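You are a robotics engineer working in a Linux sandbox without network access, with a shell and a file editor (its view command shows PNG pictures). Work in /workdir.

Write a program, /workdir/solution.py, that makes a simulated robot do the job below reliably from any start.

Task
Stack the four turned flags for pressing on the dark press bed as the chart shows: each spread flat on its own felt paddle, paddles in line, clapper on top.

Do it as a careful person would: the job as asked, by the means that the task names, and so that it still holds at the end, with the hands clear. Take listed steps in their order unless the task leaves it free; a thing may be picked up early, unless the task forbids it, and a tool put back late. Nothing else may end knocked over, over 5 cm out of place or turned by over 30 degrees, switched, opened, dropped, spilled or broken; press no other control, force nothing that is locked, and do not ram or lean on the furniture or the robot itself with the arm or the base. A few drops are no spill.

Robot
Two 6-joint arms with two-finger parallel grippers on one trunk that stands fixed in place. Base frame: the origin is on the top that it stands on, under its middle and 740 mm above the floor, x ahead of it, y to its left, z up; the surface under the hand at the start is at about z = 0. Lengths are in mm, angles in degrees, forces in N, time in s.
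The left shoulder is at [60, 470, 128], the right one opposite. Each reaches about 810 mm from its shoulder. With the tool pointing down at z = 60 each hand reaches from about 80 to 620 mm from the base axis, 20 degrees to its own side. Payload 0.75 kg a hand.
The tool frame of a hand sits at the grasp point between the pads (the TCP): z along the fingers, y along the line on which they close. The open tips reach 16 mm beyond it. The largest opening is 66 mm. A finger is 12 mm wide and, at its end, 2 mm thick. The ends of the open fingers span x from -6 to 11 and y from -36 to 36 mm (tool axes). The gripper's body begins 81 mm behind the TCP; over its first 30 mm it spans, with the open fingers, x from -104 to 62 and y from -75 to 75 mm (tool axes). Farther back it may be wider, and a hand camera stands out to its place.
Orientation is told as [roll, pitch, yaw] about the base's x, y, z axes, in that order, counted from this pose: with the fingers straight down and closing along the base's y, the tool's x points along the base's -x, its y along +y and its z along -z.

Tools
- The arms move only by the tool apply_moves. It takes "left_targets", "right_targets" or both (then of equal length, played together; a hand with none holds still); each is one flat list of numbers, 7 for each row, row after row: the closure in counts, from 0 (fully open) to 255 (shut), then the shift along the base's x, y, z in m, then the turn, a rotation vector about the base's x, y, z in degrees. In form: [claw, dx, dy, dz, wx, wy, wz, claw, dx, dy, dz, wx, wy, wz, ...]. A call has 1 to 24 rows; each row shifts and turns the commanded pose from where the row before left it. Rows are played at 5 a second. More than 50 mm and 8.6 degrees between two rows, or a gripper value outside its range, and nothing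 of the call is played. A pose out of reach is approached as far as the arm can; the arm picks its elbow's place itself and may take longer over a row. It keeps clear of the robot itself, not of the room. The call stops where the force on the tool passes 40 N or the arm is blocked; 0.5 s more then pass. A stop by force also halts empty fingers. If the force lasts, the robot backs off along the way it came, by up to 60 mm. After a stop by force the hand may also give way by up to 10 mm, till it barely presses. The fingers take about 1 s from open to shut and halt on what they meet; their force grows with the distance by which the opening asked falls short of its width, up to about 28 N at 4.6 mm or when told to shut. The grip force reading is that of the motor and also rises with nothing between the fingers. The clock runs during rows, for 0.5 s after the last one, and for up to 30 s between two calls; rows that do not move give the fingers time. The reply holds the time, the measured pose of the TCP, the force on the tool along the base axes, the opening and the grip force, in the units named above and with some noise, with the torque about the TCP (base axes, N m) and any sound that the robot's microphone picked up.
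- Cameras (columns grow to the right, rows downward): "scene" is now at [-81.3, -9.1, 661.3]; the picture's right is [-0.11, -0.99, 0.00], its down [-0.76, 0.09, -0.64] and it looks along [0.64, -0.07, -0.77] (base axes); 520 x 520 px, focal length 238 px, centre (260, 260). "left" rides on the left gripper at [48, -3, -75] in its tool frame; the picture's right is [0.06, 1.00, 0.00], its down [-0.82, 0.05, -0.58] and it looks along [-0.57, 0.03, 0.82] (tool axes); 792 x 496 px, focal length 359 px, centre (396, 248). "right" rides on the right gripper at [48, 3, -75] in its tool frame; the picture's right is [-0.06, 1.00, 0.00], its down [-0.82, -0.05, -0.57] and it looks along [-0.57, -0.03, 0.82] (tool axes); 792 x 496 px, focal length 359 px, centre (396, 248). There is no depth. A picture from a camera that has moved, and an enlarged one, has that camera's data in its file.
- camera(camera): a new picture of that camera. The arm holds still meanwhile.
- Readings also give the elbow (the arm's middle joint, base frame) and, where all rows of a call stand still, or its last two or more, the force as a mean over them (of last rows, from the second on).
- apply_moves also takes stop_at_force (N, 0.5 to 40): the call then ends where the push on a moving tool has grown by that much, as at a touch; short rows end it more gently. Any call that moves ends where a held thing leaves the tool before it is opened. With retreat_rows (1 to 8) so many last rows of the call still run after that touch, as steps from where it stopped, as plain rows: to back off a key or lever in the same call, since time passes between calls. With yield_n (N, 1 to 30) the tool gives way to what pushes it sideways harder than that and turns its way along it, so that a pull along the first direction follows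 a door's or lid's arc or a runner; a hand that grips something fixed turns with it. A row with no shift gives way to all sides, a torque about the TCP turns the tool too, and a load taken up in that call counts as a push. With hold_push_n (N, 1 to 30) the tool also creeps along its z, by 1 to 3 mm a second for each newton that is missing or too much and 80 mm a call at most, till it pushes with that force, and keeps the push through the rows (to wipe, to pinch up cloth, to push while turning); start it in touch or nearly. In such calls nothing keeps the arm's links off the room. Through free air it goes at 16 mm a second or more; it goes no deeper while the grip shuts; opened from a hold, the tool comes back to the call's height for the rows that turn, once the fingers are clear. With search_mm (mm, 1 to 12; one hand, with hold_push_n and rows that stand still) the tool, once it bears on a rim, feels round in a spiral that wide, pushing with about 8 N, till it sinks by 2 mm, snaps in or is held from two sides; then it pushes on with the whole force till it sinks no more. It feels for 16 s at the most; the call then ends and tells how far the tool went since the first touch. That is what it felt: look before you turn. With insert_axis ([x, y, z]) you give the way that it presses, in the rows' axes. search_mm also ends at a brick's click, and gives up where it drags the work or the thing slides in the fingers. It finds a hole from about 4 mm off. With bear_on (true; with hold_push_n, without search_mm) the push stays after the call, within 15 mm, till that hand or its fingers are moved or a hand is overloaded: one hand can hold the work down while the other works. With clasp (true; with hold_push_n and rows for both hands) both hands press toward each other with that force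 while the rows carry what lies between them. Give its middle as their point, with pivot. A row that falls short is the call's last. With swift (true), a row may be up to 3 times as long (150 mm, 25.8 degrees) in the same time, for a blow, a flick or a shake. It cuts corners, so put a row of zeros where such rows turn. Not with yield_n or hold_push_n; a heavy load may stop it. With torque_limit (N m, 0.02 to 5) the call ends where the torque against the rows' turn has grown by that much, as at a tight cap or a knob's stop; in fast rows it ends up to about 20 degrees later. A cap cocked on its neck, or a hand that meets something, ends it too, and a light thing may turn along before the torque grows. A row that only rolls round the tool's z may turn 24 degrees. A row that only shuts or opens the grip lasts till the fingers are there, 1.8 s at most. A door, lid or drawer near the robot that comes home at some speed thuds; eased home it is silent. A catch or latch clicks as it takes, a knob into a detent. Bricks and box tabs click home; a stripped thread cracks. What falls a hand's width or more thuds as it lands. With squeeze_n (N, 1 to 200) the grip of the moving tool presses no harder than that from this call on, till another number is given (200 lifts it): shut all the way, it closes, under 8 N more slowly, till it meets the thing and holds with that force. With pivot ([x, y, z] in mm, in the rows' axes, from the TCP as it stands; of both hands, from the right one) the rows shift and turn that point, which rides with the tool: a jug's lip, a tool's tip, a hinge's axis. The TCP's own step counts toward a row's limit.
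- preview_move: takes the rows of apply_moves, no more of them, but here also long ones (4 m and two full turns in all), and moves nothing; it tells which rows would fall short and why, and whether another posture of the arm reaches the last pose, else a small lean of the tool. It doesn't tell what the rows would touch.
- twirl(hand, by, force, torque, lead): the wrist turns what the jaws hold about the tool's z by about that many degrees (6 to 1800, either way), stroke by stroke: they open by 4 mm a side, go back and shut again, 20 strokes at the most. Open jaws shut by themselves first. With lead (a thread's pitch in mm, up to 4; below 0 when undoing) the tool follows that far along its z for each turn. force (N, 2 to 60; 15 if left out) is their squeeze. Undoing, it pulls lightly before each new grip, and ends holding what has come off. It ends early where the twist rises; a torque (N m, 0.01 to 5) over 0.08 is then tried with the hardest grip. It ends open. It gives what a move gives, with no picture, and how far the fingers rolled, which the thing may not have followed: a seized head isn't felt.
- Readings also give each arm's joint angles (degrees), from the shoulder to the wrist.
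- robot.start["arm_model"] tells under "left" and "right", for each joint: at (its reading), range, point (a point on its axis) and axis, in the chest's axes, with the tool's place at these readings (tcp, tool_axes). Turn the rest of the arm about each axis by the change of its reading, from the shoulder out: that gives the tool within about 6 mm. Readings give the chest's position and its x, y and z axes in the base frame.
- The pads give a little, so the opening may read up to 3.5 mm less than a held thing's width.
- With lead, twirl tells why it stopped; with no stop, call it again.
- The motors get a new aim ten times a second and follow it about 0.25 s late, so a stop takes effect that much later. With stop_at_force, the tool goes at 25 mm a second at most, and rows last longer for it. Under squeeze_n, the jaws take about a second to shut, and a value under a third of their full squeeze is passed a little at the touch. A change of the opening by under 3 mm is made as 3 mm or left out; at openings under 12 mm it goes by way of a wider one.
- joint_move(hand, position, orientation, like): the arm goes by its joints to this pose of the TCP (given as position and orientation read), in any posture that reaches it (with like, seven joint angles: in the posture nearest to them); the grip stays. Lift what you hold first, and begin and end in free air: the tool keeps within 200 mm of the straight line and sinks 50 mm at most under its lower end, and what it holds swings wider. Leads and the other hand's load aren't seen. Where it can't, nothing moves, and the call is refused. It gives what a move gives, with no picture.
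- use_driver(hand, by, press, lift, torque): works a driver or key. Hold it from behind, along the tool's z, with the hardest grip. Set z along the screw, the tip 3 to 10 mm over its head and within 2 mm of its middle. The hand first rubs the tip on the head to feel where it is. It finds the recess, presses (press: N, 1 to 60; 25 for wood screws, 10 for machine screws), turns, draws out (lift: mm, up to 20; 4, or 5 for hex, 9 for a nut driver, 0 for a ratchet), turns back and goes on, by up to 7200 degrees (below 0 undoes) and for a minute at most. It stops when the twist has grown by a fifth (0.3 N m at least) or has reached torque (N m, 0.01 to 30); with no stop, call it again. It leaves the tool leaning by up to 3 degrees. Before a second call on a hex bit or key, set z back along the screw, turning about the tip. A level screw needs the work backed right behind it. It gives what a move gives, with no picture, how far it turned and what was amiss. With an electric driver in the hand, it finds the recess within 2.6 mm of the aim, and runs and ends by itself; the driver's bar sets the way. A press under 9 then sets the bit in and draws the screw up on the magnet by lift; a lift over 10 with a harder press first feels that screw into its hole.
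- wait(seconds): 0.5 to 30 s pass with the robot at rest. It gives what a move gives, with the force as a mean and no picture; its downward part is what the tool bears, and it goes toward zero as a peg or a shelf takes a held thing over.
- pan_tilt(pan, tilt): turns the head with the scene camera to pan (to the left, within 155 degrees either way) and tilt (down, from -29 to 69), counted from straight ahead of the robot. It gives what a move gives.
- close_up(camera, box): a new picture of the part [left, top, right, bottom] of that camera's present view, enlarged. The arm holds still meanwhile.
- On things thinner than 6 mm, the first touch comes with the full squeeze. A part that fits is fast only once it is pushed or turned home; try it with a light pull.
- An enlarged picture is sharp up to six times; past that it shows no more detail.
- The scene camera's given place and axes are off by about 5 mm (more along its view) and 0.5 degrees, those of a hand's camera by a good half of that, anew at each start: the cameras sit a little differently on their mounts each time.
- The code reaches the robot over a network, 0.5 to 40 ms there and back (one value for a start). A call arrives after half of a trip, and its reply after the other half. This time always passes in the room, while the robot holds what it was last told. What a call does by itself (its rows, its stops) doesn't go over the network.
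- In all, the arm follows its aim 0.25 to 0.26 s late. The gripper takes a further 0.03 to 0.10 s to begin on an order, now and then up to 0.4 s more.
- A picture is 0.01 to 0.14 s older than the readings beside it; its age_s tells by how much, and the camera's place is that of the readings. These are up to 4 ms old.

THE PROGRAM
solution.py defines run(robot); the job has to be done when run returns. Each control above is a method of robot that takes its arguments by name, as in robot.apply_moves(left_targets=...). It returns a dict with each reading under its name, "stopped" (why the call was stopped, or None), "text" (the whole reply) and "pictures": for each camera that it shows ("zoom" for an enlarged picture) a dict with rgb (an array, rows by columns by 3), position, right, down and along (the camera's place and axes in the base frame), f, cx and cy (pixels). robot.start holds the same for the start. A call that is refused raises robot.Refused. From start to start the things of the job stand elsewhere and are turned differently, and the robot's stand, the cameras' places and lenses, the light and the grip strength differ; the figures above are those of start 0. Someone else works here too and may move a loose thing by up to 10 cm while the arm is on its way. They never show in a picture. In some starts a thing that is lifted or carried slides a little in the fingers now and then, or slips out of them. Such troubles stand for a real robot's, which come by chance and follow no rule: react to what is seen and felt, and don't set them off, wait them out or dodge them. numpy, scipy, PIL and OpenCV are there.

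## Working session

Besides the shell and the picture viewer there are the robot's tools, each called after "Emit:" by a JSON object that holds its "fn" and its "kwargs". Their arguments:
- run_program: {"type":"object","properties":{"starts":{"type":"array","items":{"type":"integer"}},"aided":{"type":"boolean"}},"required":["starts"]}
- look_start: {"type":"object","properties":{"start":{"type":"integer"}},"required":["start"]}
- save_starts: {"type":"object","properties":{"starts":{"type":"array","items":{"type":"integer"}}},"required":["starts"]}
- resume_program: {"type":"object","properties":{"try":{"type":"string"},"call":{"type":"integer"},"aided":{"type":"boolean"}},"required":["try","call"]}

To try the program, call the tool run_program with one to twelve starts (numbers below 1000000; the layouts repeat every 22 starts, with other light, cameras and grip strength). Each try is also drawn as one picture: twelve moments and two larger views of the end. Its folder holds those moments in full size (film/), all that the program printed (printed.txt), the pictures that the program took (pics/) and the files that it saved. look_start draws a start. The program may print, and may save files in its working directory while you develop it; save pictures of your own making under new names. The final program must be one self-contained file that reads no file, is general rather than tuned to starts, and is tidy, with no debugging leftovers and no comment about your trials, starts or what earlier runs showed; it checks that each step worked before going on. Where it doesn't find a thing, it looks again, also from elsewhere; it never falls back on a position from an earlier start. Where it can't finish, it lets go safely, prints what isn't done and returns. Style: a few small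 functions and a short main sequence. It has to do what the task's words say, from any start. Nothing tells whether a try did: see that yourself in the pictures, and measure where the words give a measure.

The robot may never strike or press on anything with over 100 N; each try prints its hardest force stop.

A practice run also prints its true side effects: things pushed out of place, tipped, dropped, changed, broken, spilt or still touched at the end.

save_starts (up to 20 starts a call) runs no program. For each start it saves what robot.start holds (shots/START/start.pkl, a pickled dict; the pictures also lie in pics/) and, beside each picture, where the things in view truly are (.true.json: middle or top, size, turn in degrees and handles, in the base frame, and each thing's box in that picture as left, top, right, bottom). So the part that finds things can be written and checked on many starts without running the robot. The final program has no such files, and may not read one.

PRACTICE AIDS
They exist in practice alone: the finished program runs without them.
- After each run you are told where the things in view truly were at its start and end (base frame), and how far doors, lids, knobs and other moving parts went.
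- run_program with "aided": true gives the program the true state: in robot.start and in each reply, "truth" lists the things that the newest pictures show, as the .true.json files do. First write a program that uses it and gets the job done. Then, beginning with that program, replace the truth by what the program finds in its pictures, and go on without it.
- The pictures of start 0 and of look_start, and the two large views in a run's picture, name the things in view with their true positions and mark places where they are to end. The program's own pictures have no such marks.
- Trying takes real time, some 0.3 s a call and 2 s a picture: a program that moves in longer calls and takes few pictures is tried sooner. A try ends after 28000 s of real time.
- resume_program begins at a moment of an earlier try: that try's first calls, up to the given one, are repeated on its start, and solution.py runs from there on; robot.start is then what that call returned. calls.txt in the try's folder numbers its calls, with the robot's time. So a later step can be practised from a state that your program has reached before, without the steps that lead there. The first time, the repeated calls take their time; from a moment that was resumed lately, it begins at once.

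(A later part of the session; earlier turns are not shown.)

```bash
cd /workdir && cat src/a_geometry.py src/b_vision.py
```

```text
"""Stack four flags for pressing as the chart shows: paddle, flag, ..., clapper.

Lengths are in mm and angles in degrees. A pose is a 4 x 4 matrix in the base frame.
A hand's pose has z pointing back along the fingers and y along their closing line.
"""
from itertools import product

import cv2
import numpy as np
from numpy.linalg import inv, norm
from scipy.linalg import block_diag

CHART_ORDER = ("deer", "holly", "star", "forest")


class Trouble(Exception):
    """A step did not work out; look again before going on."""


# ---------------------------------------------------------------- geometry

def rotation(vector):
    return cv2.Rodrigues(np.radians(np.asarray(vector, float)))[0]


def frame(position, axes):
    result = np.eye(4)
    result[:3, :3], result[:3, 3] = axes, position
    return result


def pose(x=0, y=0, z=0, yaw=0, pitch=0, roll=0):
    return frame((x, y, z), rotation((0, 0, yaw)) @ rotation((0, pitch, 0)) @ rotation((roll, 0, 0)))


def nudged(start, twist):
    """The pose shifted by twist[:3] and turned about its own origin by twist[3:]."""
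    return frame(start[:3, 3] + twist[:3], rotation(twist[3:]) @ start[:3, :3])


def between(start, end):
    """The twist that takes one pose to another."""
    turn = cv2.Rodrigues(end[:3, :3] @ start[:3, :3].T)[0].ravel()
    return np.r_[end[:3, 3] - start[:3, 3], np.degrees(turn)]


def spread(*twist):
    """The doubt (a covariance) about a pose that may be wrong by about this twist."""
    return np.diag(np.square(twist))


def apply(transform, points):
    return np.asarray(points) @ transform[:3, :3].T + transform[:3, 3]


def raised(start, by):
    return pose(z=by) @ start


def heading(of):
    return np.degrees(np.arctan2(of[1, 0], of[0, 0]))


def tilt(of):
    return np.degrees(np.arccos(min(of[2, 2], 1)))


def wrapped(angle, period=360):
    return (angle + period / 2) % period - period / 2


# ---------------------------------------------------------------- the things

# Colours as (log red/blue, log red/green, log brightness), counted from the table top's.
COLOUR_GAIN = np.array([1.0, 1.5, 0.45])
COLOURS = {name: COLOUR_GAIN * value for name, value in dict(
    table=(0, 0, 0), board=(-0.6, -0.26, -0.04), bed=(0.04, 0.12, -0.4), wood=(0, 0, 0.15),
    felt=(-0.42, -0.15, -0.25), clapper=(0.23, 0.12, -0.3), deer=(-0.07, -0.07, -0.47),
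    holly=(0.75, 1, -0.84), star=(-0.27, -0.11, 0.23), forest=(-0.25, -0.19, -0.85)).items()}


class Shape:
    """Outline and bulk of one kind of thing, in a frame at the middle of its underside.

    edges: (start, end, height seen from outside, from inside, colour inside, outside or None)
    boxes: (least x, greatest x, half width, height, colour on top)
    give: how far the true edges may be from these
    """

    def __init__(self, edges, boxes, yaws, give=1):
        self.edges, self.boxes, self.yaws, self.give = edges, boxes, yaws, give
        self.lines = []
        for start, end, *_ in edges:
            along = np.subtract(end, start)
            points = np.linspace(start, end, int(norm(along) / 4) + 1)
            self.lines.append((np.c_[points, np.zeros(len(points))],
                               np.array([along[1], -along[0], 0]) / norm(along)))
        self.rim = np.vstack([points for points, _ in self.lines])


def sides(back, front, half, trim, which, *looks):
    """Edges of a rectangle, short of its corners: front, left, back, right."""
    ends = {"f": ((front, trim - half), (front, half - trim)), "l": ((front - trim, half), (back + trim, half)),
            "b": ((back, half - trim), (back, trim - half)), "r": ((back + trim, -half), (front - trim, -half))}
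    return [(*ends[side], *looks) for side in which]


def flag_shape(colour, crease=0):
    """A pennant, shortened by what the crease of a pinch takes up."""
    side = np.array([[-62, 1.8], [-5, 23.4], [25, 34.8], [30, 36.7]]) + np.outer((1, 1, -1, -1), (crease / 2, 0))
    side, base = side if crease else side[[0, 3]], 33.3 - crease / 2
    ends = [((base, -34), (base, 34)), *zip(side[1:], side), *zip(side * (1, -1), side[1:] * (1, -1))]
    return Shape([(*pair, 1, 1, colour, None) for pair in ends], [], range(0, 360, 5), 1 + crease / 4)


FELT_EDGES = sides(-66, 66, 42.2, 5, "lr", 13, 10.7, "felt", "wood") + sides(-66, 66, 42.2, 5, "bf", 10.7, 9, "felt", "wood")
SHAPES = {
    "board": Shape(sides(-160, 160, 380, 5, "flbr", 12, 12, "board", None),
                   [(-160, 160, 380, 12, "board")], range(-12, 13)),
    "bed": Shape(sides(-93.5, 93.5, 93.5, 8, "flbr", 3.5, 22.5, "bed", None),
                 [(-95, 95, 95, 24, "bed")], range(-45, 45, 3)),
    "felt": Shape(FELT_EDGES[:3], [], []),
    "paddle": Shape(FELT_EDGES + sides(-67.5, 67.5, 49.7, 8, "lr", 0.5, 13, "wood", None)
                    + sides(-103.5, -67.5, 15, 5, "lbr", 0, 10, "wood", None),
                    [(-67.5, 67.5, 50, 13, "felt"), (-103.5, -67.5, 15, 10, "wood")], range(0, 360, 5)),
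    "clapper": Shape(sides(-51, 51, 46, 8, "flbr", 2, 27, "clapper", None),
                     [(-52, 52, 47, 30, "clapper"), (-42, 42, 13, 56, "clapper")], range(0, 180, 5)),
    **{name: flag_shape(name) for name in CHART_ORDER}}
CREASED = {name: flag_shape(name, 11) for name in CHART_ORDER}    # flags that have been pinched

KNOWN = spread(1.5, 1.5, 0.5, 0.3, 0.3, 0.8)
FLAT = spread(5, 5, 0.5, 0.3, 0.3, 4)
FREE = spread(5, 5, 3, 4, 4, 4)
STEADY = spread(*[0.1] * 6)


class Thing:
    def __init__(self, kind, where, shape=None):
        self.kind, self.shape, self.pose = kind, shape or SHAPES[kind], where
        self.matched = self.shown = 0

    @property
    def place(self):
        return self.pose[:3, 3]

    @property
    def rim(self):
        return apply(self.pose, self.shape.rim)

    @property
    def confirmed(self):
        """Whether the last picture showed its outline where it was expected."""
        return self.matched >= max(10, 0.55 * self.shown)

    def distance(self, points):
        """How far outside its footprint the points lie, for each of its boxes."""
        x, y, _ = np.moveaxis(apply(inv(self.pose), points), -1, 0)
        return [np.maximum(np.maximum(back - x, x - front), abs(y) - half)
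                for back, front, half, *_ in self.shape.boxes]

    def hides(self, eye, points):
        eye, points = apply(inv(self.pose), eye), apply(inv(self.pose), points)
        hidden, ray = np.zeros(points.shape[:-1], bool), points - eye + 1e-6
        short = 1 - 6 / norm(ray, axis=-1)
        for back, front, half, height, _ in self.shape.boxes:
            one = (np.array([back - 1, -half - 1, 1]) - eye) / ray
            other = (np.array([front + 1, half + 1, height]) - eye) / ray
            hidden |= np.minimum(one, other).max(-1) < np.minimum(np.maximum(one, other).min(-1), short)
        return hidden


def ground(things, points, below=np.inf, margin=0):
    """Height and colour of the top surface at the points, of things that stand below a height."""
    height = np.zeros(np.shape(points)[:-1])
    colour = np.zeros(np.shape(points))
    for thing in things:
        if thing.place[2] < below:
            for box, distance in zip(thing.shape.boxes, thing.distance(points)):
                over = (distance < margin) & (thing.place[2] + box[3] > height)
                height = np.where(over, thing.place[2] + box[3], height)
                colour = np.where(over[..., None], COLOURS[box[4]], colour)
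    return height, colour


# ---------------------------------------------------------------- pictures

class View:
    """A picture, taken by a camera that is mounted on some carrier."""

    def __init__(self, picture, carrier, mount):
        self.carrier, self.mount = carrier, mount
        self.focus, self.centre = picture["f"], np.array([picture["cx"], picture["cy"]]) - 0.5
        logs = np.log(cv2.GaussianBlur(picture["rgb"].astype(np.float32), (0, 0), 1) + 12)
        red, green, blue = np.moveaxis(logs, -1, 0)
        self.colours = (np.dstack([red - blue, red - green, logs.mean(2)]) * COLOUR_GAIN).astype(np.float32)
        self.clear = np.pad(np.ones(np.subtract(red.shape, 6), np.float32), 3)

    @property
    def camera(self):
        return self.carrier @ self.mount

    @property
    def eye(self):
        return self.camera[:3, 3]

    def project(self, points):
        local = apply(inv(self.camera), points)
        return self.centre + self.focus * local[..., :2] / np.maximum(local[..., 2:], 1)

    def mask(self, points):
        outline = cv2.convexHull(self.project(points).astype(np.int32))
        cv2.fillConvexPoly(self.clear, outline, 0)
        cv2.polylines(self.clear, [outline], True, 0, 6)

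    def shows(self, points, things):
        shown = sample(cv2.erode(self.clear, np.ones((7, 7))), self.project(points)) > 0.99
        for thing in things:
            shown &= ~thing.hides(self.eye, points)
        return shown


def camera_pose(picture):
    axes = np.c_[picture["right"], picture["down"], picture["along"]]
    left, _, right = np.linalg.svd(axes)
    return frame(picture["position"], left @ right)


def sample(image, pixels):
    grid = np.atleast_2d(pixels[..., 0]).astype(np.float32), np.atleast_2d(pixels[..., 1]).astype(np.float32)
    return cv2.remap(image, *grid, cv2.INTER_LINEAR).reshape(pixels.shape[:-1] + image.shape[2:])


def unit(vectors):
    return vectors / (norm(vectors, axis=-1, keepdims=True) + 1e-9)


def backdrop(view, things, points, level):
    """The colours seen past the points, of what lies no higher than a level."""
    height, rays = np.full(len(points), level), points - view.eye
    for _ in range(3):
        spots = view.eye + rays * ((height - view.eye[2]) / np.minimum(rays[:, 2], -1))[:, None]
        top, colours = ground(things, spots, level - 7)
        height = np.minimum(top, height)
    return colours


def outline(view, thing, things):
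    """Points of a thing's edges that the view shows: places, outward normals, colour steps."""
    parts = []
    for (points, normal), (_, _, low, high, inside, outside) in zip(thing.shape.lines, thing.shape.edges):
        points, normal = apply(thing.pose, points), thing.pose[:3, :3] @ normal
        points = points + thing.pose[:3, 2] * (low if (view.eye - points[0]) @ normal > 0 else high)
        beyond = COLOURS[outside] if outside else backdrop(view, things, points + 2 * normal, thing.place[2])
        parts.append(np.c_[points, np.broadcast_to(normal, points.shape),
                           np.broadcast_to(COLOURS[inside] - beyond, points.shape)])
    parts = np.vstack(parts)
    return parts[view.shows(parts[:, :3], [other for other in things if other is not thing])]


def edge_offsets(view, pixels, across, steps, reach):
    """How many pixels along `across` each expected colour step is found; nan if it is not."""
    span = np.arange(-int(reach.max()) - 3, int(reach.max()) + 4)
    lines = pixels[:, None] + span[:, None] * across[:, None]
    level = np.einsum("ijk,ik->ij", sample(view.colours, lines), unit(steps))
    level[sample(view.clear, lines) < 0.99] = np.nan
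    drop = (level[:, :-4] + level[:, 1:-3] - level[:, 3:-1] - level[:, 4:]) / 2
    before, peak, after, span = drop[:, :-2], drop[:, 1:-1], drop[:, 2:], span[3:-3]
    plain = 0.35 * norm(steps, axis=1, keepdims=True).clip(0.2)
    found = (peak > 0.3 * plain) & (peak >= before) & (peak > after) & (abs(span) <= reach[:, None])
    merit = np.where(found, np.minimum(peak / plain, 1 + peak / plain / 10) * (1.5 - abs(span) / reach[:, None] / 2), 0)
    best = np.arange(len(pixels)), merit.argmax(1)
    shift = 0.5 * (before - after)[best] / np.minimum((before - 2 * peak + after)[best], -1e-6)
    return np.where(found[best], span[best[1]] + shift, np.nan)


def fit(view, things, slack, camera_doubt=STEADY):
    """Fit the view's carrier and the things in `slack` to the edges in the picture.

    Returns the carrier's correction, what doubt remains about it, and the things' fitted poses.
    """
    doubt = block_diag(camera_doubt, *slack.values())
    prior, change = inv(doubt), np.zeros(len(doubt))
    carrier, copies = view.carrier, {thing: Thing(thing.kind, thing.pose, thing.shape) for thing in slack}
    scene = [copies.get(thing, thing) for thing in things]
    certainty = prior
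    for width in (2.5, 2, 1.3, 0.8, 0.4, 0.2, 0.1):
        outlines = [outline(view, copy, scene) for copy in copies.values()]
        owner = np.repeat(np.arange(len(outlines)), [len(part) for part in outlines])
        points, normals, steps = np.hsplit(np.vstack(outlines), 3)
        if not len(points):
            owner = close = np.zeros(0, int)
            break
        pixels = view.project(points)
        slope = np.stack([view.project(points + step) - pixels for step in np.eye(3)], -1)
        along = np.einsum("ijk,ik->ij", slope, np.cross(normals, (0, 0, 1)))
        across = unit(along[:, ::-1] * (1, -1))
        across *= np.sign(np.einsum("ijk,ik,ij->i", slope, normals, across))[:, None]
        pull = np.einsum("ij,ijk->ik", across, slope)
        rows = np.zeros((len(points), len(slack) + 1, 6))
        middles = np.array([copy.place for copy in copies.values()])[owner]
        rows[:, 0] = -np.c_[pull, np.radians(np.cross(points - view.carrier[:3, 3], pull))]
        rows[np.arange(len(points)), owner + 1] = np.c_[pull, np.radians(np.cross(points - middles, pull))]
        rows = rows.reshape(len(points), -1)
        give = np.array([thing.shape.give for thing in slack])[owner] * norm(pull, axis=1)
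        reach = np.maximum(width * np.sqrt((rows @ doubt * rows).sum(1)), give - 1).clip(3, 60)
        offsets = edge_offsets(view, pixels, across, steps, reach)
        found, offsets, step = ~np.isnan(offsets), np.nan_to_num(offsets), np.zeros(len(doubt))
        for _ in range(4):
            weights = 0.25 * found / (1 + (4 * (offsets - rows @ step) / reach) ** 2)
            certainty = rows.T * weights @ rows + prior
            step = np.linalg.solve(certainty, rows.T @ (weights * offsets) - prior @ change)
        close = found & (abs(offsets - rows @ step) < give.clip(1.3))
        change += step
        view.carrier = nudged(carrier, change[:6])
        for (thing, copy), twist in zip(copies.items(), change[6:].reshape(-1, 6)):
            copy.pose = nudged(thing.pose, twist)
    for index, thing in enumerate(slack):
        thing.matched, thing.shown = close[owner == index].sum(), (owner == index).sum()
    return change[:6], inv(certainty)[:6, :6], {thing: copy.pose for thing, copy in copies.items()}


def candidates(view, things, shape, height, area, count):
    """The poses in an area at which a shape's outline fits the view best."""
    pitch = 2.5
    pad = int(abs(shape.rim).max() * 1.5 / pitch)
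    xs, ys = np.arange(*area[:2], pitch), np.arange(*area[2:], pitch)
    floor = np.dstack([*np.meshgrid(xs, ys, indexing="ij"), np.full((len(xs), len(ys)), height)])
    beneath, toward = ground(things, floor, height - 7)[1], (view.eye - floor).astype(np.float32)

    def slopes(level, inside, outside):
        points = floor + (0, 0, level)
        colours = cv2.GaussianBlur(sample(view.colours, view.project(points)), (0, 0), 0.9)
        step = unit(COLOURS[inside] - (COLOURS[outside] if outside else beneath))
        slope = np.array([(part * step).sum(-1) for part in np.gradient(-colours, axis=(0, 1))])
        shown = cv2.erode(view.shows(points, things).astype(np.float32), np.ones((3, 3)))
        return np.float32([*slope / np.sqrt((slope ** 2).sum(0) + 0.025 ** 2), shown])

    layers = {key: slopes(*key) for key in {(level, *edge[4:]) for edge in shape.edges for level in edge[2:4]}}
    best, best_yaw = np.zeros((2, *floor.shape[:2]), np.float32)
    for yaw in shape.yaws:
        score, turned = np.zeros_like(best), pose(yaw=yaw)
        for (points, normal), (_, _, low, high, *colours) in zip(shape.lines, shape.edges):
            normal = np.float32(apply(turned, normal))
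            x, y, shown = np.where(toward @ normal > 0, layers[low, *colours], layers[high, *colours])
            merit = np.pad(shown * ((x * normal[0] + y * normal[1]).clip(0) ** 3 - 0.3), pad)
            for i, j in np.round(apply(turned, points[::2])[:, :2] / pitch).astype(int) + pad:
                score += merit[i:i + len(xs), j:j + len(ys)]
        best_yaw[score > best] = yaw
        best = np.maximum(best, score)
    poses = []
    for _ in range(count):
        i, j = np.unravel_index(best.argmax(), best.shape)
        if best[i, j] > 2:
            poses.append(pose(xs[i], ys[j], height, best_yaw[i, j]))
        cv2.circle(best, (int(j), int(i)), 16, 0, -1)
    return poses
```

```bash
cd /workdir && cat src/c_arm.py src/d_cell.py
```

```text
# ---------------------------------------------------------------- arms

JOINTS = [0, 1, 3, 4, 5, 6]                           # the joints that move, of the seven read
SAG = np.array([0, 1.0, 0.35, 0, 0, 0])               # how far gravity draws each past its aim
PLAY = np.array([0.12, 0.8, 0.4, 0.15, 0.18, 0.12])   # how far friction holds each back
JOINT_DOUBT = np.array([0.5, 0.6, 0.6, 2, 1.2, 3])    # how far a joint may be from its reading
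DRIFT = np.array([3, 3, 2.5, 0.35, 0.35, 0.35])       # what that leaves unexplained, per 300 mm
ELBOW_ROOM = 513                                      # beyond this y an elbow is too near the side wall
WIDEST = 66
TIPS = pose(z=16)                                     # the hand, seen from between its fingertips
FINGER = np.array([*product((-6, 5), (0, 3), [-16]), *product((-21, 22), (5.5, 38), [42])])
RACK = np.array([*product((-25, 28), (7, 60), (43, 60))])
BODY = np.array([*product((-62, 20, 104), (-75, 0, 75), [81]), *product((-70, -40), (-20, 20), [60])])


def moving_parts(gap):
    """The corners of both fingers and of the racks that carry them."""
    return np.array([(part + (0, gap / 2, 0)) * (1, side, 1) for part in (FINGER, RACK) for side in (-1, 1)])


def fingertip_error(picture, mount):
    """How far from their given place the open fingertips appear to the hand's camera."""
    view, brightness = View(picture, np.eye(4), mount), cv2.GaussianBlur(picture["rgb"], (0, 0), 0.8).max(2)
    corners, rays = np.array([[-6, -33, -16], [-6, 33, -16]]), []
    for side, (column, row) in zip((-1, 1), view.project(corners).astype(int) - (45, 35)):
        window = brightness[row:row + 95, column:column + 90]
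        dark = np.uint8(window < min(0.45 * np.percentile(window, 85), 75))
        labels = cv2.connectedComponents(cv2.morphologyEx(dark, cv2.MORPH_OPEN, np.ones((2, 2))))[1]
        rows, columns = np.nonzero(labels == np.bincount(labels[labels > 0], minlength=1).argmax())
        tip = (rows + side * columns / 2).argmin()
        rays.append(mount[:3, :3] @ [*((column + columns[tip], row + rows[tip]) - view.centre) / view.focus, 1])
    depths = np.linalg.lstsq(np.c_[-rays[0], rays[1]], corners[1] - corners[0], rcond=None)[0]
    return mount[:3, 3] + depths @ rays / 2 - corners.mean(0)


class Arm:
    """One arm: its kinematics, moves that allow for friction, and its true pose as seen."""

    def __init__(self, robot, side):
        self.robot, self.side = robot, side
        model, chest = robot.start["arm_model"][side], robot.start["chest position"]
        self.home, self.limits, self.axes, self.pivots = (
            np.array(model[key], float)[JOINTS] for key in ("at", "range", "axis", "point"))
        self.axes /= norm(self.axes, axis=1)[:, None]
        self.pivots += chest
        self.at_home = self.read_pose(robot.start)
        self.mount = inv(self.at_home) @ camera_pose(robot.start["pictures"][side])
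        self.tip_errors = [fingertip_error(robot.start["pictures"][side], self.mount)]
        self.no_go = []                        # poses of which it has fallen short
        self.load = self.origin = None         # what it holds, and where that lay
        self.grip = self.first_grip = None     # the hand's pose on the load, now and when taken
        self.opening, self.way = WIDEST, np.array([0, 1, 1, 0, 0, 0])
        self.error = np.zeros(12)    # of each joint, then of the hand as a twist
        self.doubt = self.first_doubt = spread(*JOINT_DOUBT, 5, 5, 5, 0.4, 0.4, 0.4)
        self.read(robot.start)
        self.forget_aim()

    def read_pose(self, reply):
        roll, pitch, yaw = reply[self.side + "_orientation"]
        return pose(*reply[self.side + "_position"], yaw, pitch, roll)

    def read(self, reply):
        self.joints = np.array(reply[self.side + "_joint angles"])[JOINTS]
        self.gap, self.squeeze = reply[self.side + "_finger_gap"], reply[self.side + "_finger_force"]
        self.support = reply[self.side + "_contact_force"][2]
        self.refine(self.read_pose(reply))

    def refine(self, hand):
        joints = self.solve(hand, self.joints)
        if abs(joints - self.joints).max() < 2:
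            self.joints = joints

    @property
    def holding(self):
        return self.gap > 0.9 and self.squeeze > 1.2

    def forward(self, joints):
        """The hand's pose at these joint angles, and its twist for one degree of each."""
        chain, axes, pivots = np.eye(4), [], []
        for axis, pivot, angle in zip(self.axes, self.pivots, joints - self.home):
            axes.append(chain[:3, :3] @ axis)
            pivots.append(apply(chain, pivot))
            turn = rotation(axis * angle)
            chain = chain @ frame(pivot - turn @ pivot, turn)
        hand = chain @ self.at_home
        return hand, np.c_[np.radians(np.cross(axes, hand[:3, 3] - pivots)), axes].T

    def elbow(self, joints):
        waist, shoulder = (rotation(axis * angle) for axis, angle in zip(self.axes, (joints - self.home)[:2]))
        return self.pivots[1] + waist @ shoulder @ (self.pivots[2] - self.pivots[1])

    def solve(self, hand, joints):
        for _ in range(15):
            now, jacobian = self.forward(joints)
            step = np.linalg.lstsq(jacobian, between(now, hand), rcond=None)[0]
            joints = joints + np.clip(step, -25, 25)
            if abs(step).max() < 0.01:
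                return joints
        return np.full(6, np.nan)

    def pose_at(self, joints):
        """Where the hand truly is at these readings, going by what its camera has seen."""
        return nudged(self.forward(joints + self.error[:6])[0], self.error[6:])

    @property
    def pose(self):
        return self.pose_at(self.joints)

    def joints_for(self, hand, margin=(1, 1, 4, 1, 1, 1)):
        """The readings at which the hand truly has this pose, or None if it is out of reach."""
        x, y, z = apply(hand, (0, 0, 200)) - self.pivots[1]
        if norm((x, y, z)) > 630:
            return None
        bearing = np.degrees(np.arctan2(y, x))
        waist, roll = self.axes[0, 2] * np.array([bearing, wrapped(bearing - heading(hand))])
        joints = self.solve(nudged(hand, -self.error[6:]), np.array([waist, 15, 80, 0, 85, roll])) - self.error[:6]
        joints[5] = wrapped(joints[5])
        inside = (joints > self.limits[:, 0] + margin) & (joints < self.limits[:, 1] - margin)
        return joints if inside.all() else None

    def view(self):
        picture = self.robot.camera(camera=self.side)["pictures"][self.side]
        self.refine(camera_pose(picture) @ inv(self.mount))
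        if self.gap > WIDEST - 1:
            self.tip_errors.append(fingertip_error(picture, self.mount))
        errors = [error for error in self.tip_errors if norm(error) < 16] or [np.zeros(3)]
        view = View(picture, self.pose, pose(*-np.median(errors, 0)) @ self.mount)
        for part in moving_parts(self.gap):
            view.mask(apply(self.pose, part))
        return view

    @property
    def error_effect(self):
        return np.c_[self.forward(self.joints)[1], np.eye(6)]

    @property
    def pose_doubt(self):
        return self.error_effect @ self.doubt @ self.error_effect.T

    def learn(self, correction, remaining):
        """Put a correction of the hand's pose down to errors of the joints (a Kalman step)."""
        gain = self.doubt @ self.error_effect.T @ inv(self.pose_doubt)
        self.doubt = self.doubt - gain @ (self.pose_doubt - remaining) @ gain.T
        self.error = self.error + gain @ correction

    def forget_aim(self):
        """Estimate the commanded joints anew, after the robot has changed them by itself."""
        self.aim = self.joints - SAG + PLAY * self.way

    def play(self, twists, **options):
        """Play rows of shifts and turns; a stop is trouble."""
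        rows = [[round(255 * (1 - self.opening / WIDEST)), *twist[:3] / 1000, *twist[3:]] for twist in twists]
        for first in range(0, len(rows), 24):
            targets = {self.side + "_targets": np.ravel(rows[first:first + 24]).tolist()}
            reply = self.robot.apply_moves(**targets, **options)
            self.read(reply)
            if reply["stopped"]:
                self.forget_aim()
                raise Trouble(f"the {self.side} arm was stopped: {reply['stopped']}")

    def line(self, start, hand, stride=30, pivot=(0, 0, 0)):
        """Joint angles that take a point of the hand along a straight line, gently at both ends."""
        goal = self.joints_for(hand)
        if goal is None:
            return None
        first, last = (apply(self.forward(joints)[0], pivot) for joints in (start, goal))
        change, path = goal - start, []
        count = int(max(norm(last - first) / stride, norm([change[0] - change[5], *change[3:5] / 2]) / 5.5)) + 1
        for part in (1 - np.cos(np.linspace(0, np.pi, count + 1)[1:])) / 2:
            axes = self.forward(start + part * change)[0][:3, :3]
            path.append(self.solve(frame(first + part * (last - first) - axes @ pivot, axes), start + part * change))
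        if np.isnan(path).any() or max(self.elbow(one)[1] for one in path) > max(ELBOW_ROOM, self.elbow(start)[1] + 2):
            return None
        return path

    def follow(self, hand, stride, pivot=(0, 0, 0), **options):
        """Play a line to the pose, each joint aimed past its friction; returns the joints' miss."""
        path = self.line(self.joints, hand, stride, pivot)
        if path is None:
            raise Trouble(f"the {self.side} arm can't reach {hand[:3, 3].round()}")
        twists, last = [], self.joints
        for joints in path:
            moving = abs(joints - last) > 0.12
            self.way, last = np.where(moving, np.sign(joints - last), self.way), np.where(moving, joints, last)
            aim = np.where(moving, joints - SAG + PLAY * self.way, self.aim)
            twist, self.aim = between(self.forward(self.aim)[0], self.forward(aim)[0]), aim
            parts = int(max(norm(twist[:3]) / 49, norm(twist[3:]) / 8.5)) + 1
            twists += [twist / parts] * parts
        travelled = sum(norm(twist[:3]) / 300 + norm(twist[3:]) / 90 for twist in twists)
        self.doubt = self.doubt + travelled * spread(*np.zeros(6), *DRIFT)
        self.play(twists, **options)
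        return self.joints - path[-1]

    def move(self, hand, stride=30, within=12, pivot=(0, 0, 0)):
        """Go straight to the pose, and correct what is left down to about `within` mm."""
        for _ in range(4):
            lag = self.follow(hand, stride, pivot)
            self.aim = self.aim + 0.6 * lag.clip(-1.5, 1.5)
            miss = between(self.pose, hand)
            miss = max(norm(miss[:3]), 2.5 * norm(miss[3:]))
            if miss > 20:
                self.forget_aim()
                self.no_go.append(hand)
                raise Trouble(f"the {self.side} arm fell short of {hand[:3, 3].round()}")
            if miss < within:
                return

    def touch_down(self, hand, force):
        """Sink onto a pose in short steps until something bears the hand, then push steadily."""
        self.move(raised(hand, 11), 8, within=1.5)
        free = min(self.support, 5)
        for height in range(6, -11, -2):
            self.follow(raised(hand, height), 4)
            if self.support > max(free, 3) + 3:
                break
        self.press(force, 4)

    def press(self, force, rows, **options):
        """Hold a steady push on what is below."""
        before = self.pose
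        self.play([np.zeros(6)] * rows, hold_push_n=force, insert_axis=[0, 0, -1], **options)
        self.aim = self.solve(raised(self.forward(self.aim)[0], (self.pose - before)[2, 3]), self.aim)

    def fingers(self, opening):
        if opening != self.opening:
            self.opening = opening
            self.play([np.zeros(6)], squeeze_n=200)


# ---------------------------------------------------------------- knowing where things are

WORK_AREA = (90, 530, -640, 600)    # least and greatest x, least and greatest y
SCENE_DOUBT = spread(4, 4, 6, 0.5, 0.5, 0.3)
IN_HAND = spread(1, 0.4, 0.8, 0.3, 2, 0.4)
HOVER = 75
# Poses that are easily mistaken for each other.
OTHER_CORNER = pose(33.3, 38, yaw=111) @ pose(-33.3, 38)
ALIKE = {"paddle": [pose(), pose(yaw=180)], "clapper": [pose(), pose(yaw=90)], "bed": [pose()],
         "board": [pose(y=y) for y in range(-16, 17, 8)],
         **dict.fromkeys(CHART_ORDER, [pose(), OTHER_CORNER, inv(OTHER_CORNER)])}
# A flag's print: its two hues against the table's, and the spread of its brightness.
PRINTS = dict(deer=(-0.07, -0.1, 0.4), holly=(0.75, 1.5, 0.08), star=(-0.27, -0.16, 0.04), forest=(-0.25, -0.28, 0.64))
# Hand poses from which to look for what the scene camera doesn't show.
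LOOKOUTS = [("right", pose(370, -500, 130, 90)), ("right", pose(260, -500, 130, 90)), ("right", pose(200, -330, 220)),
            ("right", pose(200, -60, 220)), ("left", pose(200, 170, 220)), ("left", pose(300, 400, 220))]


def has_print(view, flag, things):
    """Whether the view shows this flag's own print inside its outline."""
    inner = apply(flag.pose, np.vstack([flag.shape.rim * part for part in (0.3, 0.5, 0.6, 0.7, 0.8, 0.85)]))
    outer = apply(flag.pose, np.vstack([points + 4 * normal for points, normal in flag.shape.lines]))
    inner, outer = (points[view.shows(points + (0, 0, 1), things)] for points in (inner, outer))
    if min(len(inner), len(outer)) < 6:
        return False
    table = np.median(sample(view.colours, view.project(outer)) - ground(things, outer, flag.place[2] - 7)[1], 0)
    colours = sample(view.colours, view.project(inner)) - table
    seen = (*np.median(colours, 0)[:2], np.ptp(np.percentile(colours[:, 2], (20, 90))))
    unlike = {name: norm(np.subtract(expected, seen)) for name, expected in PRINTS.items()}
    return min(unlike, key=unlike.get) == flag.kind and unlike[flag.kind] < (0.8 if flag.kind == "holly" else 0.25)


def levelled(thing, things, eye, limit):
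    """The thing's pose, laid flat on what is below it if it is well supported and tilts less than the limit."""
    heights = ground(things, apply(thing.pose, [*product((-8, 8), (-8, 8), [0])]), thing.place[2] - 3)[0]
    if not thing.shape.boxes or np.ptp(heights) > 1 or tilt(thing.pose) > limit or abs(thing.place[2] - heights[0]) > 8:
        return thing.pose
    ray = thing.place - eye
    return pose(*thing.place + ray * (heights[0] - thing.place[2]) / ray[2], heading(thing.pose))


def plausible(view, thing, things, height):
    """Whether enough of the thing's outline is seen, in its own colours and on some support."""
    least, share = (200, 0.4) if thing.kind == "board" else (20 if thing.shape.give == 1 else 36, 0.65)
    if thing.matched < max(least, share * thing.shown):
        return False
    if thing.kind in PRINTS:
        return abs(ground(things, thing.place, height - 7)[0] - height) < 4 and has_print(view, thing, things)
    return -15 < ground(things, thing.place)[0] - height < 8


def find(view, things, kind, height, area=WORK_AREA, count=1, camera_doubt=STEADY, shape=None):
    """Up to `count` things of a kind that the view shows in the area, at about this height."""
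    found, carrier = [], view.carrier
    for start in candidates(view, things, shape or SHAPES[kind], height, area, count + 2):
        tries = [Thing(kind, start @ other, shape) for other in ALIKE[kind]]
        for thing in tries:
            slack = FREE if kind in ("bed", "paddle") else FLAT
            thing.pose = fit(view, things + found + [thing], {thing: slack}, camera_doubt)[2][thing]
            view.carrier = carrier
        thing = max(tries, key=lambda one: 3 * one.matched - one.shown)
        taken = any(norm(other.place - thing.place) < 45 for other in things + found if other.kind == kind)
        if not taken and plausible(view, thing, things, height):
            thing.pose = levelled(thing, things, view.eye, 4)
            found.append(thing)
    return sorted(found, key=lambda one: one.shown - 2 * one.matched)[:count]


def around(place, radius):
    return place[0] - radius, place[0] + radius, place[1] - radius, place[1] + radius


def usual_slack(thing):
    return KNOWN if tilt(thing.pose) < 0.8 else FREE / 4


class Cell:
    """The robot, and what it knows of the things in front of it."""

    def __init__(self, robot):
        self.robot, self.right, self.left = robot, Arm(robot, "right"), Arm(robot, "left")
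        self.board = self.bed = self.scene_camera = self.tiles = None
        self.stack = []    # what has been put on the bed for good, lowest first
        self.loose = []
        self.pinched, self.bed_pushed = set(), 0

    @property
    def things(self):
        return [thing for thing in (self.board, self.bed) if thing] + self.stack + self.loose

    def besides(self, thing):
        return [other for other in self.things if other is not thing]

    @property
    def top(self):
        """The uppermost rigid part of the stack."""
        return [thing for thing in (self.bed, *self.stack) if thing.shape.boxes][-1]

    def overview(self):
        """The work area as the scene camera sees it, joined from three enlarged pictures."""
        if self.tiles is None:
            self.robot.pan_tilt(pan=0, tilt=58)
            picture = self.robot.camera(camera="scene")["pictures"]["scene"]
            self.scene_camera = camera_pose(picture)
            pixels = View(picture, self.scene_camera, np.eye(4)).project([*product((140, 530), (-610, 590), [0])])
            size = int(max(np.ptp(pixels, axis=0) / (3, 1))) + 1
            left, top = ((pixels.min(0) + pixels.max(0)) / 2 - (1.5 * size, size / 2)).astype(int).tolist()
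            self.tiles = [[left + k * size, top, left + (k + 1) * size, top + size] for k in range(3)]
        tiles = [self.robot.close_up(camera="scene", box=box)["pictures"]["zoom"] for box in self.tiles]
        rgb = tiles[0]["rgb"] * 1.0
        for tile in tiles[1:]:
            rgb = np.hstack([rgb, tile["rgb"] * np.median((rgb[:, -1] + 1) / (tile["rgb"][:, 0] + 1.0), 0)])
        return View({**tiles[0], "rgb": rgb}, self.scene_camera, np.eye(4))

    def survey(self):
        """Find everything anew with the scene camera."""
        self.park(self.left)
        self.park(self.right)
        view, first, self.loose = self.overview(), self.board is None, []
        if first or not self.in_place(view, self.board, 4):
            self.find_board(view, SCENE_DOUBT if first else STEADY)
        stack = list(self.stack)
        self.find_stack(view)
        self.find_all(view)
        if self.stack != stack and self.missing("paddle"):    # a view that lacks a paddle doesn't disprove the stack
            self.stack, self.loose = stack, []
            self.find_all(view)
        if first:
            slacks = {thing: usual_slack(thing) / 4 + spread(7, 7, 0, 0, 0, 1) for thing in self.things}
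            self.adopt(fit(view, self.things, slacks, SCENE_DOUBT)[2])
            self.scene_camera = view.carrier

    def find_board(self, view, camera_doubt):
        """Find the board, and by its known size correct the scene camera's given pose."""
        for board in find(view, [], "board", 0, camera_doubt=camera_doubt):
            board.pose = fit(view, [board], {board: spread(15, 15, 0.1, 0.03, 0.03, 4)}, camera_doubt)[2][board]
            self.board = board
        if self.board is None:
            raise Trouble("the board is not to be seen")

    def in_place(self, view, thing, within=12):
        seen = fit(view, self.things, {thing: FLAT})[2][thing]
        return thing.shown < 12 or thing.confirmed and norm(between(thing.pose, seen)) < within

    def find_stack(self, view):
        """Find the bed, carry the stack along if the bed has moved, and strike off what is not on it."""
        if not (self.stack and self.in_place(view, self.bed)):
            beds = find(view, [self.board] + self.stack, "bed", 12)
            if not beds:
                raise Trouble("the press bed is not to be seen")
            now, self.bed = beds[0].pose, self.bed or beds[0]
            now = now @ pose(yaw=90 * round(wrapped(heading(self.bed.pose) - heading(now)) / 90))
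            for thing in self.stack:
                thing.pose = now @ inv(self.bed.pose) @ thing.pose
            self.bed.pose = now
        while self.stack and not (self.in_place(view, self.stack[-1]) and self.in_place(view, self.top)):
            gone = self.stack.pop()
            self.loose += find(view, self.things, gone.kind, gone.place[2], around(gone.place, 160), shape=gone.shape)

    def missing(self, kind):
        return (4 if kind == "paddle" else 1) - sum(thing.kind == kind for thing in self.things)

    def find_all(self, view):
        for kind in ("paddle", "clapper", *CHART_ORDER):
            self.find_loose(view, kind)

    def find_loose(self, view, kind, area=WORK_AREA):
        """Find what is missing of a kind: on the board, on the table, or on top of something else."""
        levels = [(12, area), (0, area)] + [
            (thing.place[2] + thing.shape.boxes[0][3] - 2 * (kind in PRINTS), around(thing.place, 130))
            for thing in dict.fromkeys((self.top, self.bed, *self.loose)) if thing.kind in ("bed", "paddle")]
        shape = CREASED[kind] if kind in self.pinched else None
        for height, where in levels:
            if self.missing(kind):
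                self.loose += find(view, self.things, kind, height, where, self.missing(kind), shape=shape)

    def nearest(self, kind, place):
        """The loose thing of a kind that is nearest to a place; the hands look for it if none is known."""
        for side, lookout in (*LOOKOUTS, (None, None)):
            if known := [thing for thing in self.loose if thing.kind == kind]:
                return min(known, key=lambda thing: norm(thing.place - place))
            if side:
                self.travel(arm := getattr(self, side), lookout)
                self.find_loose(self.look(arm), kind, around(apply(lookout, (100, 0, 0)), 220))
        raise Trouble(f"no {kind} is to be seen")

    def adopt(self, poses):
        """Take over fitted poses; what lay flat keeps its height."""
        for thing, seen in poses.items():
            if thing.confirmed:
                thing.pose = seen if tilt(thing.pose) > 0.8 else pose(*seen[:2, 3], thing.place[2], heading(seen))

    def landmarks(self, arm):
        """What a hand can go by: neither its load, nor flags shrunk by a pinch, nor covered paddles."""
        things = self.besides(arm.load)
        covered = [thing for thing in self.stack if ground(things, thing.place)[0] > thing.place[2] + 20]
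        return [thing for thing in things if thing.kind not in self.pinched and thing not in covered]

    def look(self, arm, target=None):
        """Take a picture with the hand; correct by it the poses of the arm and of the things near it."""
        view = arm.view()
        if arm.load:
            self.see_load(arm, view)
        slacks = {thing: FLAT if thing is self.top else usual_slack(thing) for thing in self.landmarks(arm)}
        others = [thing for thing in slacks if thing is not target]
        if target in slacks:
            slacks[target] = FREE if target.shape.boxes else FLAT
        for doubt in (arm.doubt, arm.doubt + arm.first_doubt / 4, arm.doubt + arm.first_doubt):
            arm.doubt, view.carrier = doubt, arm.pose
            correction, remaining, poses = fit(view, self.things, slacks, arm.pose_doubt)
            if sum(thing.matched for thing in others) >= 0.45 * sum(thing.shown for thing in others) - 10:
                break
        else:
            raise Trouble(f"the {arm.side} hand's picture doesn't show things where they were")
        arm.learn(correction, remaining)
        self.adopt({thing: poses[thing] for thing in others[1:] if norm(thing.place - arm.pose[:3, 3]) < 220})
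        if target and target not in slacks:
            poses = fit(view, self.things, {target: FLAT})[2]
        if target and target.confirmed and target.shape.boxes:
            target.pose = poses[target]
        elif target:
            self.adopt({target: poses[target]})
        return view

    def see_load(self, arm, view):
        """Measure by its felt how a paddle sits between the pads, which let it slide and swing but not twist."""
        load, axes = arm.load, arm.pose[:3, :3]
        load.pose = arm.pose @ inv(arm.grip)
        if load.kind != "paddle":
            return
        felt = Thing("felt", arm.pose @ inv(arm.first_grip))
        lever = felt.place - apply(arm.pose, (0, 0, -16))
        effect = np.block([[axes, np.radians(np.cross(axes.T, lever)).T], [0 * axes, axes]])
        for scale in (1, 12):
            seen = fit(view, [felt], {felt: scale * effect @ IN_HAND @ effect.T})[2][felt]
            load.matched, load.shown = felt.matched, felt.shown
            if felt.matched >= 0.55 * felt.shown:
                load.pose, arm.grip = seen, inv(seen) @ arm.pose
                return
        raise Trouble("the paddle has slipped in the fingers")

    def locate(self, arm, thing):
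        """Bring a thing's pose up to date with the hand's camera; returns how far it changed."""
        before, others = thing.pose, self.besides(thing)
        view = self.look(arm, thing)
        if not thing.confirmed or thing.kind in PRINTS and thing.matched < 0.8 * thing.shown:
            found = find(view, others, thing.kind, thing.place[2], around(thing.place, 125), shape=thing.shape)
            if found and (not thing.confirmed or found[0].matched > thing.matched + 5):
                thing.pose = found[0].pose
            elif not thing.confirmed:
                raise Trouble(f"the {thing.kind} is not where it was")
        thing.pose = levelled(thing, others, view.eye, 2.5)
        return norm(between(before, thing.pose))

    def height_along(self, start, end, width, but=None):
        """The highest thing within some width of a straight way."""
        return ground(self.besides(but), np.linspace(start[:3, 3], end[:3, 3], 30), margin=width)[0].max()

    def travel(self, arm, hand):
        """Take the empty hand to a pose, over whatever stands on the way and with the other arm clear."""
        if hand[1, 3] * arm.pivots[1, 1] < 400 * 470:
            self.park(self.left if arm is self.right else self.right)
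        here = arm.pose
        if norm(between(here, hand)[[0, 1, 5]]) > 20:
            safe = self.height_along(here, hand, 70) + 45
            for end in (here, hand):
                if end[2, 3] < safe - 5:
                    arm.move(raised(end, safe - end[2, 3]))
        if arm.line(arm.joints, hand) is None:
            arm.move(pose(360, (here[1, 3] + hand[1, 3]) / 2, 200))
        arm.move(hand)

    def park(self, arm):
        rest = pose(340, np.sign(arm.pivots[1, 1]) * 450, 290)
        if norm(between(arm.pose, rest)) > 40:
            self.travel(arm, rest)

    def approach(self, arm, thing, grip):
        """Bring the open hand close over a grip on the thing; False if the thing turns out to have moved."""
        for height, allowed in ((HOVER, 20), (25, 8)):
            self.travel(arm, thing.pose @ grip @ pose(z=height))
            arm.fingers(WIDEST)
            if self.locate(arm, thing) > allowed:
                return False
        return True
```

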